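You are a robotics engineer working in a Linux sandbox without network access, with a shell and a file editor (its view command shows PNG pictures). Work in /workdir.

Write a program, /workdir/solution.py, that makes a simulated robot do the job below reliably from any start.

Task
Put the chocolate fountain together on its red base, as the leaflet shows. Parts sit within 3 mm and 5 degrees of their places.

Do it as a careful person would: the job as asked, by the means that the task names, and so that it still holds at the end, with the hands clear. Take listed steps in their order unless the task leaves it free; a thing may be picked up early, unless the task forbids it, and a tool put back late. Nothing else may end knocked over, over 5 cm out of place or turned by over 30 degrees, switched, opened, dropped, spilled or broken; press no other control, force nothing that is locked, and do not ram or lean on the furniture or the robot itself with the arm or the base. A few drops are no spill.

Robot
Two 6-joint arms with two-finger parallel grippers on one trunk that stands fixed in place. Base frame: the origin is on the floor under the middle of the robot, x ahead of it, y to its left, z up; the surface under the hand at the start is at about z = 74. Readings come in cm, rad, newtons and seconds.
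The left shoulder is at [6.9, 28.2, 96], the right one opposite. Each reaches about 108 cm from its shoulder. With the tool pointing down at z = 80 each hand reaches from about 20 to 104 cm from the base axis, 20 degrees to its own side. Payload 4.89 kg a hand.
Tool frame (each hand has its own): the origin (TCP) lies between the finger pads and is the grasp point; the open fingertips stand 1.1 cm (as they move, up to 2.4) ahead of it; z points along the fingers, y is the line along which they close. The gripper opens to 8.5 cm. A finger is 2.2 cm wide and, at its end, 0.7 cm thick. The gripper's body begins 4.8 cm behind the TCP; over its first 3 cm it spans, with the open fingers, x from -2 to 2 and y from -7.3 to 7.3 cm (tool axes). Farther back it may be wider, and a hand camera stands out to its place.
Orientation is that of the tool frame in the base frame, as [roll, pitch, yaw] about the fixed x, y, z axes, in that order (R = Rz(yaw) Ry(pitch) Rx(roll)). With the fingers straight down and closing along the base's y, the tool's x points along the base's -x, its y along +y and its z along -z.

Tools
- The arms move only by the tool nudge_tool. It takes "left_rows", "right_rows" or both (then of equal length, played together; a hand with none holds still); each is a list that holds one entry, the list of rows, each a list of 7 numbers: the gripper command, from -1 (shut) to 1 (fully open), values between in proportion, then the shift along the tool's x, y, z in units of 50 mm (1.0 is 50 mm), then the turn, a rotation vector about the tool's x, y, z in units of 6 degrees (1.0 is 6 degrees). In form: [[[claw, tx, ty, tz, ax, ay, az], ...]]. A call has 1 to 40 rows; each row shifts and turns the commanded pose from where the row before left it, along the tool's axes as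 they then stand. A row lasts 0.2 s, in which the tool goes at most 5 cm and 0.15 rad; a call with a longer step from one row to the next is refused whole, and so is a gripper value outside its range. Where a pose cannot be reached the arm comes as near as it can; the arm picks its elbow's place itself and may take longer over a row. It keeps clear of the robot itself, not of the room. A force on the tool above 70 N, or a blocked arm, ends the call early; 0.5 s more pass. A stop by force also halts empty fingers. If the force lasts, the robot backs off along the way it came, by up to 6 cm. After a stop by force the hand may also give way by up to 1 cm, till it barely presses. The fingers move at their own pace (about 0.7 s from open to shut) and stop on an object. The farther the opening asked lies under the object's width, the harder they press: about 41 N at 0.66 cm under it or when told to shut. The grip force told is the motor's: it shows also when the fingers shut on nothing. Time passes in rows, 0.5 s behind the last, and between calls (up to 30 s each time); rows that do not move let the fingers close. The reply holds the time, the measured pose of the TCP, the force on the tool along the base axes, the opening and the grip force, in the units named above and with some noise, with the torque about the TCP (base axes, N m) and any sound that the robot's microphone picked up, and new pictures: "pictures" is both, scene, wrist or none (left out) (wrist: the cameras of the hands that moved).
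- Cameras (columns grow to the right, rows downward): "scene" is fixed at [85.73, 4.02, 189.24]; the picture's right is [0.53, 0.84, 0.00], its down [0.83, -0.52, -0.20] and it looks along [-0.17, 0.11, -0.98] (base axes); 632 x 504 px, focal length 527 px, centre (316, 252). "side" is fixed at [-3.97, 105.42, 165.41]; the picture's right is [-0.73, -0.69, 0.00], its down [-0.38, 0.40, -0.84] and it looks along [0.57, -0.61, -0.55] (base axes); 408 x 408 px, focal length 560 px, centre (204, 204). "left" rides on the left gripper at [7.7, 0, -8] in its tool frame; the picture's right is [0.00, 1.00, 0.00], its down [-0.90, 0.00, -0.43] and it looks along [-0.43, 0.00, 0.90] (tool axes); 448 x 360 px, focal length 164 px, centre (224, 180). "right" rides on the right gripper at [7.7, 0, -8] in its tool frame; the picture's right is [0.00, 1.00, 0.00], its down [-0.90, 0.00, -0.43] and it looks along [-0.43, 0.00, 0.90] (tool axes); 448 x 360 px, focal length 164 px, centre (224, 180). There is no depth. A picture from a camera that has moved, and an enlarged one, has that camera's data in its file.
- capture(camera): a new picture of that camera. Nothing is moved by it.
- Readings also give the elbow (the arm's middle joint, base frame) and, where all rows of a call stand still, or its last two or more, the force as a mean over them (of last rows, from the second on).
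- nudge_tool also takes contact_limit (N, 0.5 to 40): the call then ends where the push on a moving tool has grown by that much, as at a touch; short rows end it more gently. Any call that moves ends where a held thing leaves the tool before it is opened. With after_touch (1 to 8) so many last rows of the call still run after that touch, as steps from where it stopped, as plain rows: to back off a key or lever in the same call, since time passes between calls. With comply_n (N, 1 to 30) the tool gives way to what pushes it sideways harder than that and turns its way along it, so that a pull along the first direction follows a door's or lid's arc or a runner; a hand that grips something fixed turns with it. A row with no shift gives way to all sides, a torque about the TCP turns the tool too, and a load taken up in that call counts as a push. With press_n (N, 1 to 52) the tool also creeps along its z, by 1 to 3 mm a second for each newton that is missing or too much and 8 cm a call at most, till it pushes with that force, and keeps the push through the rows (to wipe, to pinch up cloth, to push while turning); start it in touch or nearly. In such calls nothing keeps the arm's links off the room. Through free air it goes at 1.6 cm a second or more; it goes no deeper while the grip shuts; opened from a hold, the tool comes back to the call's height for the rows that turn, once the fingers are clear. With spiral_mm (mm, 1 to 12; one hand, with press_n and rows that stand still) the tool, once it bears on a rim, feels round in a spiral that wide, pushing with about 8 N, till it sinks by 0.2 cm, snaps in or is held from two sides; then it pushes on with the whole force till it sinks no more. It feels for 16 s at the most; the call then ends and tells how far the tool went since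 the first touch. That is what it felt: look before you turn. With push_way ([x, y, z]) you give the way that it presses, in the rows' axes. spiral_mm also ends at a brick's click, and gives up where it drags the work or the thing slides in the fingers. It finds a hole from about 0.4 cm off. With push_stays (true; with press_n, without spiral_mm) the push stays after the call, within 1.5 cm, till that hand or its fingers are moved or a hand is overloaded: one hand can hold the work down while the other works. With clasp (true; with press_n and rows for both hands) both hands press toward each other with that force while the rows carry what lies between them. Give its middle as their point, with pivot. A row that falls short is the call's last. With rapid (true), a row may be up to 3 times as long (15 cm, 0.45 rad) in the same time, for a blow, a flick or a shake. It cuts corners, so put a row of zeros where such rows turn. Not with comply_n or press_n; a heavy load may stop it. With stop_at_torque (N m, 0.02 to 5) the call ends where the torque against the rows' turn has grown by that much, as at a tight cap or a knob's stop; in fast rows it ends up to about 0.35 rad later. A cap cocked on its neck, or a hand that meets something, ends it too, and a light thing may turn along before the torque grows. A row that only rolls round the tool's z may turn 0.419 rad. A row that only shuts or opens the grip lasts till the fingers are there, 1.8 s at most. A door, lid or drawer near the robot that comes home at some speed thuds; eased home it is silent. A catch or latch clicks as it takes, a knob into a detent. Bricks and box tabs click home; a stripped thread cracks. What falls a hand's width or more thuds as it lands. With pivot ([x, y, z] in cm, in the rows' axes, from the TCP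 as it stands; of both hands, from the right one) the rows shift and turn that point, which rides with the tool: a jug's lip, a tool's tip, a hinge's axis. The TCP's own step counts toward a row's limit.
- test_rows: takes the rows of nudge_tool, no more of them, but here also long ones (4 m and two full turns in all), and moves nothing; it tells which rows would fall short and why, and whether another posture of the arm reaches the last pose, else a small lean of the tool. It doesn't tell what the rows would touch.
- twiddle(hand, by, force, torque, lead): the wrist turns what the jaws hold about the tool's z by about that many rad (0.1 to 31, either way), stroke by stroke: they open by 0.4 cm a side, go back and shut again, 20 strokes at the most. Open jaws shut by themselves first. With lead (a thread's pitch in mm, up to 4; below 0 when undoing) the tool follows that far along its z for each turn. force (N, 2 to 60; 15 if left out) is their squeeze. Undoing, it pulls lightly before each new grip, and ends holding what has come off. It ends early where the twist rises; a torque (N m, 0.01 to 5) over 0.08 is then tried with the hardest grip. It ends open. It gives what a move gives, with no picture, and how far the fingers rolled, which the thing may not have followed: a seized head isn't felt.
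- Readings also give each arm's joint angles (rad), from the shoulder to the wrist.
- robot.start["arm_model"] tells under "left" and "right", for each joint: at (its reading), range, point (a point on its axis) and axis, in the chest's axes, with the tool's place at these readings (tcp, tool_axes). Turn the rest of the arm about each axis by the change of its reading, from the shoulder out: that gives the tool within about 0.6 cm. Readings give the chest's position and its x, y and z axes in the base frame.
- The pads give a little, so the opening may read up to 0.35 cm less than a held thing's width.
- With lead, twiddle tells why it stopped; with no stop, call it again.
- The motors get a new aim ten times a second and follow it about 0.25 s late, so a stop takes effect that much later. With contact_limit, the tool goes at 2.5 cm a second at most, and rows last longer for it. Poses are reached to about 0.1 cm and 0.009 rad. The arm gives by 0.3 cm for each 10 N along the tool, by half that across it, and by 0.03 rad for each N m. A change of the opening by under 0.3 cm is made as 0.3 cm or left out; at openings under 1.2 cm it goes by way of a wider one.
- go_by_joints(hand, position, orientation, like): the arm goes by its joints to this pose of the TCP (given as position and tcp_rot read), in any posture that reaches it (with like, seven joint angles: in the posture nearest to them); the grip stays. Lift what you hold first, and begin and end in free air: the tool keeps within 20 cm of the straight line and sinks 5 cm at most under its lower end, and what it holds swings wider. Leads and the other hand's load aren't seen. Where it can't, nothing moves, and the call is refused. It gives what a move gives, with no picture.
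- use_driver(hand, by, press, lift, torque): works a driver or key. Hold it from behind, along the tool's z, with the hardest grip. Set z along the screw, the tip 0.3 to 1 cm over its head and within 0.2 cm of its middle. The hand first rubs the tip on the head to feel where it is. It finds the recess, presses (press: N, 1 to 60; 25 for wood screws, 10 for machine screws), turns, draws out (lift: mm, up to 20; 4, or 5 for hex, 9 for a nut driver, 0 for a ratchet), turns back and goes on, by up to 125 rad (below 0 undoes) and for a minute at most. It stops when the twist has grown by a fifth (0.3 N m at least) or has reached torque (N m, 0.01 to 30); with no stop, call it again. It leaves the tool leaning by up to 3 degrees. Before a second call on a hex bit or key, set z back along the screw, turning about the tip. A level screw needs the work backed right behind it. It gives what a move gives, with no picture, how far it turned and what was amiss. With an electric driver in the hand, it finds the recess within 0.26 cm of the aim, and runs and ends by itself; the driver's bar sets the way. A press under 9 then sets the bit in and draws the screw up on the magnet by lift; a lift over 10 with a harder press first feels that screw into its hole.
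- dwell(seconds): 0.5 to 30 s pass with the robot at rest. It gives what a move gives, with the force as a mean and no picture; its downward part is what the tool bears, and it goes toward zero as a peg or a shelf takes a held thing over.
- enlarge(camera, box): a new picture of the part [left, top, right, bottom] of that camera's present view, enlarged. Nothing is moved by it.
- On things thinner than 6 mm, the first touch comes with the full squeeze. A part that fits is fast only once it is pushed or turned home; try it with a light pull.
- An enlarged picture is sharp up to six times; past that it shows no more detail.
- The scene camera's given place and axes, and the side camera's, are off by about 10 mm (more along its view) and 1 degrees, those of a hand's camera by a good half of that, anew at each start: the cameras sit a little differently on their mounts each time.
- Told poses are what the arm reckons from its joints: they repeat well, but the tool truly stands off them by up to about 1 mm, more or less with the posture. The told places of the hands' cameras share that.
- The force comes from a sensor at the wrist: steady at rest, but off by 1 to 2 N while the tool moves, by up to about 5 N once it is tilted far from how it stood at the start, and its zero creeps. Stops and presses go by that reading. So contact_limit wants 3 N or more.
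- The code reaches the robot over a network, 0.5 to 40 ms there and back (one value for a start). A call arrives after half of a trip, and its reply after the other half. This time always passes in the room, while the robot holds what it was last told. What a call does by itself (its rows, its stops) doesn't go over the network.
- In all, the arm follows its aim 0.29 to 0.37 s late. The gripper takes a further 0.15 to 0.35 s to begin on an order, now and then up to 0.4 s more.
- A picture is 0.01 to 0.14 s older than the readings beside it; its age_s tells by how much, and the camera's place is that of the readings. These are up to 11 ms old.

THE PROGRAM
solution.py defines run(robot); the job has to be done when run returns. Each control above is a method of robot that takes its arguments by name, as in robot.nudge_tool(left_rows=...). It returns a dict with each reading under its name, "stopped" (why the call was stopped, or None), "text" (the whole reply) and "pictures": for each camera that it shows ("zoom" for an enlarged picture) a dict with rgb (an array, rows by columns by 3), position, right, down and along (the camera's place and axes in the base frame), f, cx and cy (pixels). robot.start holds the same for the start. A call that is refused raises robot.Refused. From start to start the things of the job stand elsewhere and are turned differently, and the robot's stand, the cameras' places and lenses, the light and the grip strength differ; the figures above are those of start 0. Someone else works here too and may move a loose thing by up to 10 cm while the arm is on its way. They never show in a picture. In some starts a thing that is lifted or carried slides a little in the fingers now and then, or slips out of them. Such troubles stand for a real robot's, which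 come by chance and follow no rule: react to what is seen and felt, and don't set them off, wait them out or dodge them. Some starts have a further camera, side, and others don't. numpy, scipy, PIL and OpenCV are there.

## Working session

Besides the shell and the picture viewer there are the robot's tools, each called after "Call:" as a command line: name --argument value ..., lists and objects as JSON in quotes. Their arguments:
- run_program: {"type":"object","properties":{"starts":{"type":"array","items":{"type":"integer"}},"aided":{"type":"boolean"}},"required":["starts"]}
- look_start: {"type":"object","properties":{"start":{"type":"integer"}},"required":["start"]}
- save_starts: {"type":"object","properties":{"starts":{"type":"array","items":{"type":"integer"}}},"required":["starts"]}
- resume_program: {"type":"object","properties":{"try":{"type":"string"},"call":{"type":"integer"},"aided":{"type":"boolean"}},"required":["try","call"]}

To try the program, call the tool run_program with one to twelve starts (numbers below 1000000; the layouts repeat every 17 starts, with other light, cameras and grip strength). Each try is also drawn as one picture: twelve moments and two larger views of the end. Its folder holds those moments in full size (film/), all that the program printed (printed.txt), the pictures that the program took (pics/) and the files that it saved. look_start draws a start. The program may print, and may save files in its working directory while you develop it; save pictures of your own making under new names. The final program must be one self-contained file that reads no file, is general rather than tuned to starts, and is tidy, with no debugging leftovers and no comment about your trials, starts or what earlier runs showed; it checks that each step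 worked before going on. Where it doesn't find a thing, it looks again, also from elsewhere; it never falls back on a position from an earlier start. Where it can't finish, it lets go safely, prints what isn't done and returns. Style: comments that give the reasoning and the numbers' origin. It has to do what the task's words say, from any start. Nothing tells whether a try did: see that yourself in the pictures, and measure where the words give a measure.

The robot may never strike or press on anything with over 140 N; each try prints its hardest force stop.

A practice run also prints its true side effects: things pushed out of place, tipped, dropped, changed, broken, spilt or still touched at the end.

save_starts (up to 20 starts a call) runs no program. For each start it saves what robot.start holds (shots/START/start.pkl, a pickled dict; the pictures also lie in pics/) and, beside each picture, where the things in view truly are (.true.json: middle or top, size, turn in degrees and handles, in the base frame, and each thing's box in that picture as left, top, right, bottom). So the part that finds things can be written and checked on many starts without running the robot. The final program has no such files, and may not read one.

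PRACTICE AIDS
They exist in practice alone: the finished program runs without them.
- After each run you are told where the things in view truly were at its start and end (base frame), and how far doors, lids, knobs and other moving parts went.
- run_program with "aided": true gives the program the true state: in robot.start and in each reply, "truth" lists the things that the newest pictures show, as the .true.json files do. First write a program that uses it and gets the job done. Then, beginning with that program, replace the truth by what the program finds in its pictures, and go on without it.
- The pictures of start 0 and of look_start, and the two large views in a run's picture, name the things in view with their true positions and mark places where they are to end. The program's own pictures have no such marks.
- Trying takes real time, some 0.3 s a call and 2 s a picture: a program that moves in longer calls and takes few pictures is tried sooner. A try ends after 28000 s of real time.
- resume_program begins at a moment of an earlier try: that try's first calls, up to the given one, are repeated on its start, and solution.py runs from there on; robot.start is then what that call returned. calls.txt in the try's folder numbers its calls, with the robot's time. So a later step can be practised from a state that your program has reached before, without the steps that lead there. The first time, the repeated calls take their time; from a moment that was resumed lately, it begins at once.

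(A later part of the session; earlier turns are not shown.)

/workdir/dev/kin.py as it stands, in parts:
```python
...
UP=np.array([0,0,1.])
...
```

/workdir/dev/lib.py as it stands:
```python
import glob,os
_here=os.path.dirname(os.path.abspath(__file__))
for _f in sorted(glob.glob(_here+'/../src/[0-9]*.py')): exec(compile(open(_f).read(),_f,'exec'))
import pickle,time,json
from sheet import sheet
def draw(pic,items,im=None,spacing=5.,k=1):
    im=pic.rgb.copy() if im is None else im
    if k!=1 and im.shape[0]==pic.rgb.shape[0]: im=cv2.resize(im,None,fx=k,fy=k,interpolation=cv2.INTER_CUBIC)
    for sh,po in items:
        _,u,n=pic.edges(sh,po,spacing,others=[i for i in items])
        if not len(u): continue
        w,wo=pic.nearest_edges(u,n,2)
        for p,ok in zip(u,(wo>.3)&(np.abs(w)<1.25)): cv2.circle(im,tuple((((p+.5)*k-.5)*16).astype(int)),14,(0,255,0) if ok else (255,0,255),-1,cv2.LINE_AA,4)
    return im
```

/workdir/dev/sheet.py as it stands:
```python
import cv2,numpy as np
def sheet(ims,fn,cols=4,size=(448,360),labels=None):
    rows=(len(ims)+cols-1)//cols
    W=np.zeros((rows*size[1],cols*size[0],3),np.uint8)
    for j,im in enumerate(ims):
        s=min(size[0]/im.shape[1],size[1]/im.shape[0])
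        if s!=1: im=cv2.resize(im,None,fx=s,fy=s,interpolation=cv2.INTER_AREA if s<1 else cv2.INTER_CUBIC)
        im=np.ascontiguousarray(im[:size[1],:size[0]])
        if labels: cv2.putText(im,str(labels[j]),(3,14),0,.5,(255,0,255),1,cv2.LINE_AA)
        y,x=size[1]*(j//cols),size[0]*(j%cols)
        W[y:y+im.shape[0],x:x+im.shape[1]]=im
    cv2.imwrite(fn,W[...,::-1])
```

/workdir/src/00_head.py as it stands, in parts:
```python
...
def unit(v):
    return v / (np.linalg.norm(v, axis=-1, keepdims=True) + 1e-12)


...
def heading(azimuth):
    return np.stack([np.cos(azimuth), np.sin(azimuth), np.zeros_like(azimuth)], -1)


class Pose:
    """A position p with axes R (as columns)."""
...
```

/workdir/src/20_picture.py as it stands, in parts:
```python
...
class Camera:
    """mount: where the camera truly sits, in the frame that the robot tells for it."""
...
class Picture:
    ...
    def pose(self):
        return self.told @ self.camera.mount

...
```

Call:
run_program --starts '[0]'

```text
start 0: the program ran to its end; ended at 61 s after 66 calls; force stops 0; side effects: none; picture: runs/004_start0/film.png
truly, at the start (base frame, cm): fountain base middle [71.5, 10.0, 80.5], turned -90.0 degrees; fountain basin middle [73.5, -11.5, 76.6], turned -90.0 degrees; spiral auger middle [64.0, -25.0, 83.4], turned -90.0 degrees; fountain column middle [79.5, -28.5, 83.8], turned 165.0 degrees; large fountain tier middle [77.0, 30.0, 77.2], turned -90.0 degrees; medium fountain tier middle [65.5, 43.5, 77.0], turned -90.0 degrees; small fountain tier middle [56.0, 26.4, 76.8], turned -171.0 degrees; fountain crown middle [78.5, 51.7, 76.7], turned -131.0 degrees; blue fountain board middle [71.5, 10.0, 75.8], turned -90.0 degrees
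truly, at the end (base frame, cm): fountain base middle [71.5, 10.0, 80.5], turned -90.0 degrees; fountain basin middle [73.5, -11.5, 76.6], turned -90.0 degrees; spiral auger middle [64.0, -25.0, 83.4], turned -90.0 degrees; fountain column middle [79.5, -28.5, 83.8], turned 165.0 degrees; large fountain tier middle [77.0, 30.0, 77.2], turned -90.0 degrees; medium fountain tier middle [65.5, 43.5, 77.0], turned -90.0 degrees; small fountain tier middle [56.0, 26.4, 76.8], turned -171.0 degrees; fountain crown middle [78.5, 51.7, 76.7], turned -131.0 degrees; blue fountain board middle [71.5, 10.0, 75.8], turned -90.0 degrees
] dt 0.9 None
cmd [0. 0. 0.] [0.    0.003 0.   ] got [-0.   -0.01 -0.  ] [0. 0. 0.] dt 0.8 None
cmd [0. 0. 0.] [0.    0.003 0.   ] got [0.   0.01 0.  ] [0. 0. 0.] dt 0.9 None
cmd [0. 0. 0.] [0.    0.003 0.   ] got [-0.02  0.01 -0.01] [0.002 0.008 0.   ] dt 0.9 None
cmd [0. 0. 0.] [ 0.    -0.003  0.   ] got [ 0.01 -0.   -0.02] [0. 0. 0.] dt 0.8 None
cmd [0. 0. 0.] [ 0.    -0.003  0.   ] got [-0.    0.    0.01] [0. 0. 0.] dt 0.9 None
cmd [0. 0. 0.] [ 0.    -0.003  0.   ] got [ 0.02 -0.01  0.04] [-0.001 -0.008 -0.   ] dt 0.9 None
cmd [0. 0. 0.] [ 0.   -0.01  0.  ] got [-0.01 -0.01  0.  ] [ 0.005 -0.007  0.   ] dt 0.8 None
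cmd [0. 0. 0.] [0.   0.01 0.  ] got [ 0.01  0.01 -0.  ] [-0.005  0.007 -0.   ] dt 0.9 None
cmd [0. 0. 3.] [0. 0. 0.] got [-0.03  -0.009  3.01 ] [0. 0. 0.] dt 1.6 None
cmd [0. 0. 3.] [0. 0. 0.] got [-0.01   0.011  2.99 ] [0. 0. 0.] dt 1.7 None
cmd [ 0.  0. -3.] [0. 0. 0.] got [ 0.02  -0.011 -3.03 ] [0. 0. 0.] dt 1.7 None
cmd [ 0.  0. -3.] [0. 0. 0.] got [-0.03  -0.021 -2.96 ] [0. 0. 0.] dt 1.6 None
cmd [0. 0. 3.] [0. 0. 0.] got [-0.01   0.031  2.98 ] [0. 0. 0.] dt 1.9 None
cmd [0.  0.  0.6] [0. 0. 0.] got [ 0.09 -0.01  0.57] [0. 0. 0.] dt 1.9 None
t: 45.7
left_position: [40.0, 55.0, 110.0]
left_tcp_rot: [3.141, -0.002, -3.138]
left_wrist_force: [0.2, -0.1, -1.0]
left_ft_torque: [0.02, 0.03, -0.01]
left_opening: 8.51
left_gripper_force: 0.1
left_joint angles: [-0.742, -0.368, 0.0, 1.976, 1.606, 1.571, -0.738]
left_elbow: [-4.8, 31.2, 135.71]
right_position: [66.06, 4.93, 98.44]
right_tcp_rot: [3.142, 0.0, 3.141]
right_wrist_force: [-0.4, 0.3, -0.1]
right_ft_torque: [-0.05, -0.04, 0.01]
right_opening: 8.51
right_gripper_force: 0.1
right_joint angles: [0.487, 0.67, 0.0, 1.072, 1.742, 1.571, 0.487]
right_elbow: [28.99, -29.0, 129.3]
right joints allow a turn about the tool's z of: [2.443, -3.491]
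chest position: [0.03, -0.01, 95.99]
chest axes: [[1.0, 0.0, 0.0], [0.0, 1.0, 0.0], [0.0, 0.0, 1.0]]
right move [ 55.  -8. 100.] err [-0.04 -0.09 -0.06] [ 0.0016 -0.002  -0.0006] None t 47.3 F [-0.4, 0.0, -0.2]
right grip 8.5 8.51 0.1 [-0.5, -0.3, -0.3] 48.2
right grip 5.2 5.24 0.0 [-0.7, -0.3, -0.4] 49.5
right grip 3.0 3.0 0.0 [-0.7, -0.1, -0.3] 50.8
right grip 1.4 1.4 0.1 [-0.5, -0.3, -0.3] 52.1
right grip 6.5 6.55 0.0 [-0.5, -0.2, 0.0] 53.8
left move [ 55.  24. 104.] err [-0.15 -0.1   0.07] [ 0.006  -0.0012 -0.0038] None t 57.4 F [0.2, 1.7, -1.6]
right move [ 55.  -8. 100.] err [0.01 0.   0.02] [ 0.0024  0.0008 -0.0014] None t 60.5 F [0.0, -0.4, 0.0]
```

```bash
cd /workdir; head -46 runs/004*/printed.txt
```

```text
left move [ 40.  55. 110.] err [-0.03  0.02 -0.03] [-0.0036 -0.002   0.0036] None t 2.3 F [-0.3, 0.0, -0.5]
right move [ 66.   5. 102.] err [0.02 0.05 0.01] [-0.0036  0.002  -0.0006] None t 4.2 F [0.1, -0.8, 0.0]
cmd [0. 0. 0.] [0. 0. 0.] got [ 0.03 -0.04 -0.02] [-0.004 -0.002 -0.   ] dt 0.8 None
cmd [0. 0. 0.] [0. 0. 0.] got [0. 0. 0.] [0. 0. 0.] dt 0.9 None
cmd [0.02 0.   0.  ] [0. 0. 0.] got [0. 0. 0.] [0. 0. 0.] dt 0.9 None
cmd [0.02 0.   0.  ] [0. 0. 0.] got [0. 0. 0.] [0. 0. 0.] dt 0.8 None
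cmd [0.02 0.   0.  ] [0. 0. 0.] got [0. 0. 0.] [0. 0. 0.] dt 0.9 None
cmd [0.02 0.   0.  ] [0. 0. 0.] got [0. 0. 0.] [0. 0. 0.] dt 0.9 None
cmd [-0.02  0.    0.  ] [0. 0. 0.] got [0. 0. 0.] [0. 0. 0.] dt 0.8 None
cmd [-0.02  0.    0.  ] [0. 0. 0.] got [0. 0. 0.] [0. 0. 0.] dt 0.9 None
cmd [-0.02  0.    0.  ] [0. 0. 0.] got [0. 0. 0.] [0. 0. 0.] dt 0.9 None
cmd [-0.05  0.    0.  ] [0. 0. 0.] got [0. 0. 0.] [0. 0. 0.] dt 0.8 None
cmd [-0.05  0.    0.  ] [0. 0. 0.] got [-0.12  0.01  0.03] [0. 0. 0.] dt 0.9 None
cmd [0.1 0.  0. ] [0. 0. 0.] got [ 0.13 -0.01 -0.03] [0. 0. 0.] dt 0.9 None
cmd [-0.1  0.   0. ] [0. 0. 0.] got [-0.14 -0.01  0.01] [0. 0. 0.] dt 0.8 None
cmd [0.3 0.  0. ] [0. 0. 0.] got [ 0.32 -0.03  0.02] [0. 0. 0.] dt 0.9 None
cmd [-0.3  0.   0. ] [0. 0. 0.] got [-0.33  0.01  0.02] [0. 0. 0.] dt 0.8 None
cmd [0.   0.02 0.  ] [0. 0. 0.] got [ 0.04 -0.   -0.02] [0. 0. 0.] dt 0.9 None
cmd [0.   0.02 0.  ] [0. 0. 0.] got [-0.01  0.    0.  ] [0. 0. 0.] dt 0.9 None
cmd [0.   0.02 0.  ] [0. 0. 0.] got [0. 0. 0.] [0. 0. 0.] dt 0.8 None
cmd [0.   0.02 0.  ] [0. 0. 0.] got [ 0.03  0.14 -0.02] [0. 0. 0.] dt 0.9 None
cmd [ 0.   -0.02  0.  ] [0. 0. 0.] got [-0.01 -0.02 -0.02] [0. 0. 0.] dt 0.8 None
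cmd [ 0.   -0.02  0.  ] [0. 0. 0.] got [ 0.   -0.    0.01] [0. 0. 0.] dt 0.9 None
cmd [ 0.   -0.02  0.  ] [0. 0. 0.] got [ 0.    0.01 -0.01] [0. 0. 0.] dt 0.9 None
cmd [ 0.   -0.05  0.  ] [0. 0. 0.] got [-0.03 -0.16  0.01] [0. 0. 0.] dt 0.8 None
cmd [ 0.   -0.05  0.  ] [0. 0. 0.] got [ 0.   -0.    0.01] [0. 0. 0.] dt 0.9 None
cmd [0.  0.1 0. ] [0. 0. 0.] got [0.   0.01 0.  ] [0. 0. 0.] dt 0.9 None
cmd [ 0.  -0.1  0. ] [0. 0. 0.] got [-0.   -0.01 -0.  ] [0. 0. 0.] dt 0.8 None
cmd [0.  0.3 0. ] [0. 0. 0.] got [0.05 0.27 0.  ] [0. 0. 0.] dt 0.9 None
cmd [ 0.  -0.3  0. ] [0. 0. 0.] got [-0.04 -0.28 -0.  ] [0. 0. 0.] dt 0.9 None
cmd [0. 0. 0.] [0.    0.003 0.   ] got [-0.   -0.01 -0.  ] [0. 0. 0.] dt 0.8 None
cmd [0. 0. 0.] [0.    0.003 0.   ] got [0.   0.01 0.  ] [0. 0. 0.] dt 0.9 None
cmd [0. 0. 0.] [0.    0.003 0.   ] got [-0.02  0.01 -0.01] [0.002 0.008 0.   ] dt 0.9 None
cmd [0. 0. 0.] [ 0.    -0.003  0.   ] got [ 0.01 -0.   -0.02] [0. 0. 0.] dt 0.8 None
cmd [0. 0. 0.] [ 0.    -0.003  0.   ] got [-0.    0.    0.01] [0. 0. 0.] dt 0.9 None
cmd [0. 0. 0.] [ 0.    -0.003  0.   ] got [ 0.02 -0.01  0.04] [-0.001 -0.008 -0.   ] dt 0.9 None
cmd [0. 0. 0.] [ 0.   -0.01  0.  ] got [-0.01 -0.01  0.  ] [ 0.005 -0.007  0.   ] dt 0.8 None
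cmd [0. 0. 0.] [0.   0.01 0.  ] got [ 0.01  0.01 -0.  ] [-0.005  0.007 -0.   ] dt 0.9 None
cmd [0. 0. 3.] [0. 0. 0.] got [-0.03  -0.009  3.01 ] [0. 0. 0.] dt 1.6 None
cmd [0. 0. 3.] [0. 0. 0.] got [-0.01   0.011  2.99 ] [0. 0. 0.] dt 1.7 None
cmd [ 0.  0. -3.] [0. 0. 0.] got [ 0.02  -0.011 -3.03 ] [0. 0. 0.] dt 1.7 None
cmd [ 0.  0. -3.] [0. 0. 0.] got [-0.03  -0.021 -2.96 ] [0. 0. 0.] dt 1.6 None
cmd [0. 0. 3.] [0. 0. 0.] got [-0.01   0.031  2.98 ] [0. 0. 0.] dt 1.9 None
cmd [0.  0.  0.6] [0. 0. 0.] got [ 0.09 -0.01  0.57] [0. 0. 0.] dt 1.9 None
t: 45.7
left_position: [40.0, 55.0, 110.0]
```

```bash
cd /workdir
cat > src/30_arm.py <<'EOF'
# ---------------------------------------------------------------------------------------------
# The arms' geometry
# ---------------------------------------------------------------------------------------------

OPEN = 8.5
# Link lengths, read off robot.start["arm_model"].
UPPER_ARM, FOREARM, SIDESTEP, WRIST, HAND = 42.5, 39.2, 13.4, 10.0, 24.2
CAMERA_AT = np.array([7.7, 0.0, -8.0])


def fingertip(opening):
    """How far the tips stand ahead of the TCP: 1.1 open, 2.4 shut, on a 5.7 cm link's arc."""
    return np.sqrt(5.715 ** 2 - (opening / 2 - 0.59) ** 2) - 3.29


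def hand_balls(opening):
    """Balls that fill the gripper and its camera: (x, y, z, radius, room to keep), tool frame."""
    tip, half = fingertip(opening), opening / 2
    balls = []
    for side in (-1, 1):
        for x in (-0.75, 0.0, 0.75):        # pads: 2.2 wide, 0.7 thick
            balls += [(x, side * (half + 0.35), tip - back, 0.38, 0.05)
                      for back in (0.35, 1.0, 1.7, 2.4, 3.1)]
        for x in (-0.5, 0.5):               # the fingers' backs and their links to the body
            balls += [(x, side * (half + 0.8), tip - 1.9, 0.6, 0.1),
                      (x, side * (half + 1.0), tip - 3.1, 0.7, 0.1)]
        for x in (-0.9, 0.9):
            for share in (0.0, 0.33, 0.67, 1.0):
                z = (1 - share) * (tip - 4.6) - share * 7.6
                balls += [(x, side * ((1 - share) * (half + 0.8) + share * 1.6), z, 1.0, 0.3),
                          (x, side * ((1 - share) * (half + 2.1) + share * (half / 2 + 3.9)),
                           z - 0.9 * share, 1.0, 0.3)]
    balls += [(x, y, -5.9, 1.1, 0.3) for x in (-1.0, 1.0) for y in (-1.4, 0.0, 1.4)]    # palm
    balls += [(0, 0, -8.2, 3.0, 0.5), (0, 0, -10.6, 3.9, 0.5), (0, 0, -13.2, 3.9, 0.6),
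              (0, 0, -16.5, 4.0, 0.8), (0, 0, -20.0, 4.1, 1.0)]
    balls += [(5.0, 0, -9.3, 1.0, 0.4), (6.5, 0, -9.3, 1.0, 0.4), (8.3, 0, -9.3, 2.1, 0.4)]
    return np.array(balls)


class Balls:
    """Part of the robot, as something that hides things in a picture."""

    def __init__(self, centres, radii):
        self.centres, self.radii = centres, radii

    def hides(self, points, eye):
        to_ball = self.centres - eye
        far = np.linalg.norm(to_ball, axis=1)
        along = unit(points - eye) @ to_ball.T
        # A little more than their size closes the gaps between the balls.
        hit = (far ** 2 - along ** 2 < (self.radii + 0.15) ** 2) & (far > self.radii + 1.5)
        return (hit & (along > 0) & (along < np.linalg.norm(points - eye, axis=1)[:, None])).any(1)


class Arm:
    """Kinematics in the posture that the arms start in: elbow up, wrist not flipped.

    Joints: turn, shoulder, elbow, and the wrist's pitch, side swing and roll.
    """

    def __init__(self, name, start):
        model = start["arm_model"][name]
        self.name, self.side = name, 1 if name == "left" else -1
        self.shoulder = np.array(start["chest position"]) + model["point"][0]
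        self.limits = np.delete(model["range"], 2, 0) + [0.12, -0.12]
        self.limits[2, 0] = 0.3                     # not stretched out straight
        self.limits[4] = 0.33, np.pi - 0.33         # nor near the wrist's singular places

    def joints(self, tool):
        """The joint angles for this pose of the tool, or None."""
        reach = tool.p - HAND * tool.z - self.shoulder
        if np.hypot(reach[0], reach[1]) < SIDESTEP + 10:
            return None
        azimuth = (np.arctan2(reach[1], reach[0])
                   + self.side * np.arcsin(SIDESTEP / np.hypot(reach[0], reach[1])))
        ahead, left = heading(azimuth), heading(azimuth + np.pi / 2)
        pitch = np.arctan2(-tool.z @ ahead, -tool.z[2])
        link = ahead * np.cos(pitch) - UP * np.sin(pitch)
        out, up = (reach - WRIST * link) @ ahead, (reach - WRIST * link)[2]
        cosine = (out ** 2 + up ** 2 - UPPER_ARM ** 2 - FOREARM ** 2) / (2 * UPPER_ARM * FOREARM)
        if abs(cosine) > 1:
            return None
        elbow = np.arccos(cosine)
        lift = np.arctan2(out, up) - np.arctan2(FOREARM * np.sin(elbow), UPPER_ARM + FOREARM * cosine)
        x = tool.R[:, 0]
        q = np.array([-self.side * azimuth, lift, elbow, lift + elbow - pitch,
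                      np.arccos(np.clip(-self.side * tool.z @ left, -1, 1)),
                      np.arctan2(self.side * x @ np.cross(tool.z, link), -x @ link)])
        return q if ((q > self.limits[:, 0]) & (q < self.limits[:, 1])).all() else None

    def frames(self, q):
        """For rows of joint angles: the tool's places and axes, and balls that fill the links."""
        q = np.atleast_2d(q).T[..., None]
        ahead, left = heading(-self.side * q[0, :, 0]), heading(np.pi / 2 - self.side * q[0, :, 0])
        inward = -self.side * left

        def lean(by):
            return ahead * np.sin(by) + UP * np.cos(by)

        elbow = self.shoulder + UPPER_ARM * lean(q[1])
        forearm_end = elbow + FOREARM * lean(q[1] + q[2])
        link = lean(q[1] + q[2] - q[3] + np.pi / 2)
        wrist = forearm_end + SIDESTEP * inward
        centre = wrist + WRIST * link
        z = lean(q[1] + q[2] - q[3] + np.pi) * np.sin(q[4]) + inward * np.cos(q[4])
        x = self.side * np.cross(z, link) * np.sin(q[5]) - link * np.cos(q[5])
        balls = [elbow + share * (forearm_end - elbow) for share in np.arange(0, 1.01, 0.125)]
        balls += [forearm_end + by * inward for by in (-2.0, 4.5, 9.0, SIDESTEP)]
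        balls += [wrist - 2 * link, wrist + 5 * link, centre, centre - 2 * z]
        return centre + HAND * z, np.stack([x, np.cross(z, x), z], -1), np.stack(balls, 1)

    def tool(self, q):
        places, axes, _ = self.frames(q)
        return Pose(places[0], axes[0])

    def balls(self, q, hand):
        """Centres (for each row of q), radii and room to keep, of the links and the hand's balls."""
        places, axes, links = self.frames(q)
        centres = np.concatenate([places[:, None] + hand[:, :3] @ axes.transpose(0, 2, 1), links], 1)
        count = links.shape[1]
        return centres, np.r_[hand[:, 3], [4.6] * count], np.r_[hand[:, 4], [1.2] * count]


EOF
cd dev; cat > t_hand.py <<'EOF'
from lib import *
S=pickle.load(open('../runs/004_start0/shots.pkl','rb'))
st=pickle.load(open('../shots/0/start.pkl','rb'))
M,P=pickle.load(open('cal1.pkl','rb'))
cams={c:Camera(c) for c in M}
for c in M: cams[c].mount=Pose(*M[c])
arms={h:Arm(h,st) for h in('left','right')}
ims=[]
for s in S:
    if s['tag']=='full' and s['cam']!='scene':continue
    p=Picture(s,cams[s['cam']]);im=p.rgb.copy()
    im=(np.sqrt(im/255.)*255).astype(np.uint8)
    g=np.stack(np.meshgrid(np.arange(p.size[0]),np.arange(p.size[1])),-1).reshape(-1,2)
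    X=p.pose.p+p.ray(g)*300;hid=np.zeros(len(X),bool)
    for h,a in arms.items():
        q=a.joints(Pose(*s['pose'][h]));c,r,_=a.balls(q,hand_balls(s['open'][h]))
        assert np.abs(a.tool(q).R-s['pose'][h][1]).max()<1e-6
        hid|=np.concatenate([Balls(c[0],r).hides(x,p.pose.p) for x in np.array_split(X,10)])
    m=hid.reshape(p.size[::-1]).astype(np.uint8)
    im[cv2.morphologyEx(m,cv2.MORPH_GRADIENT,np.ones((2,2)))>0]=(255,0,0);ims.append(im)
sheet(ims,'../pics/a.png')
EOF
python3 t_hand.py
```

```text
(no output)
```

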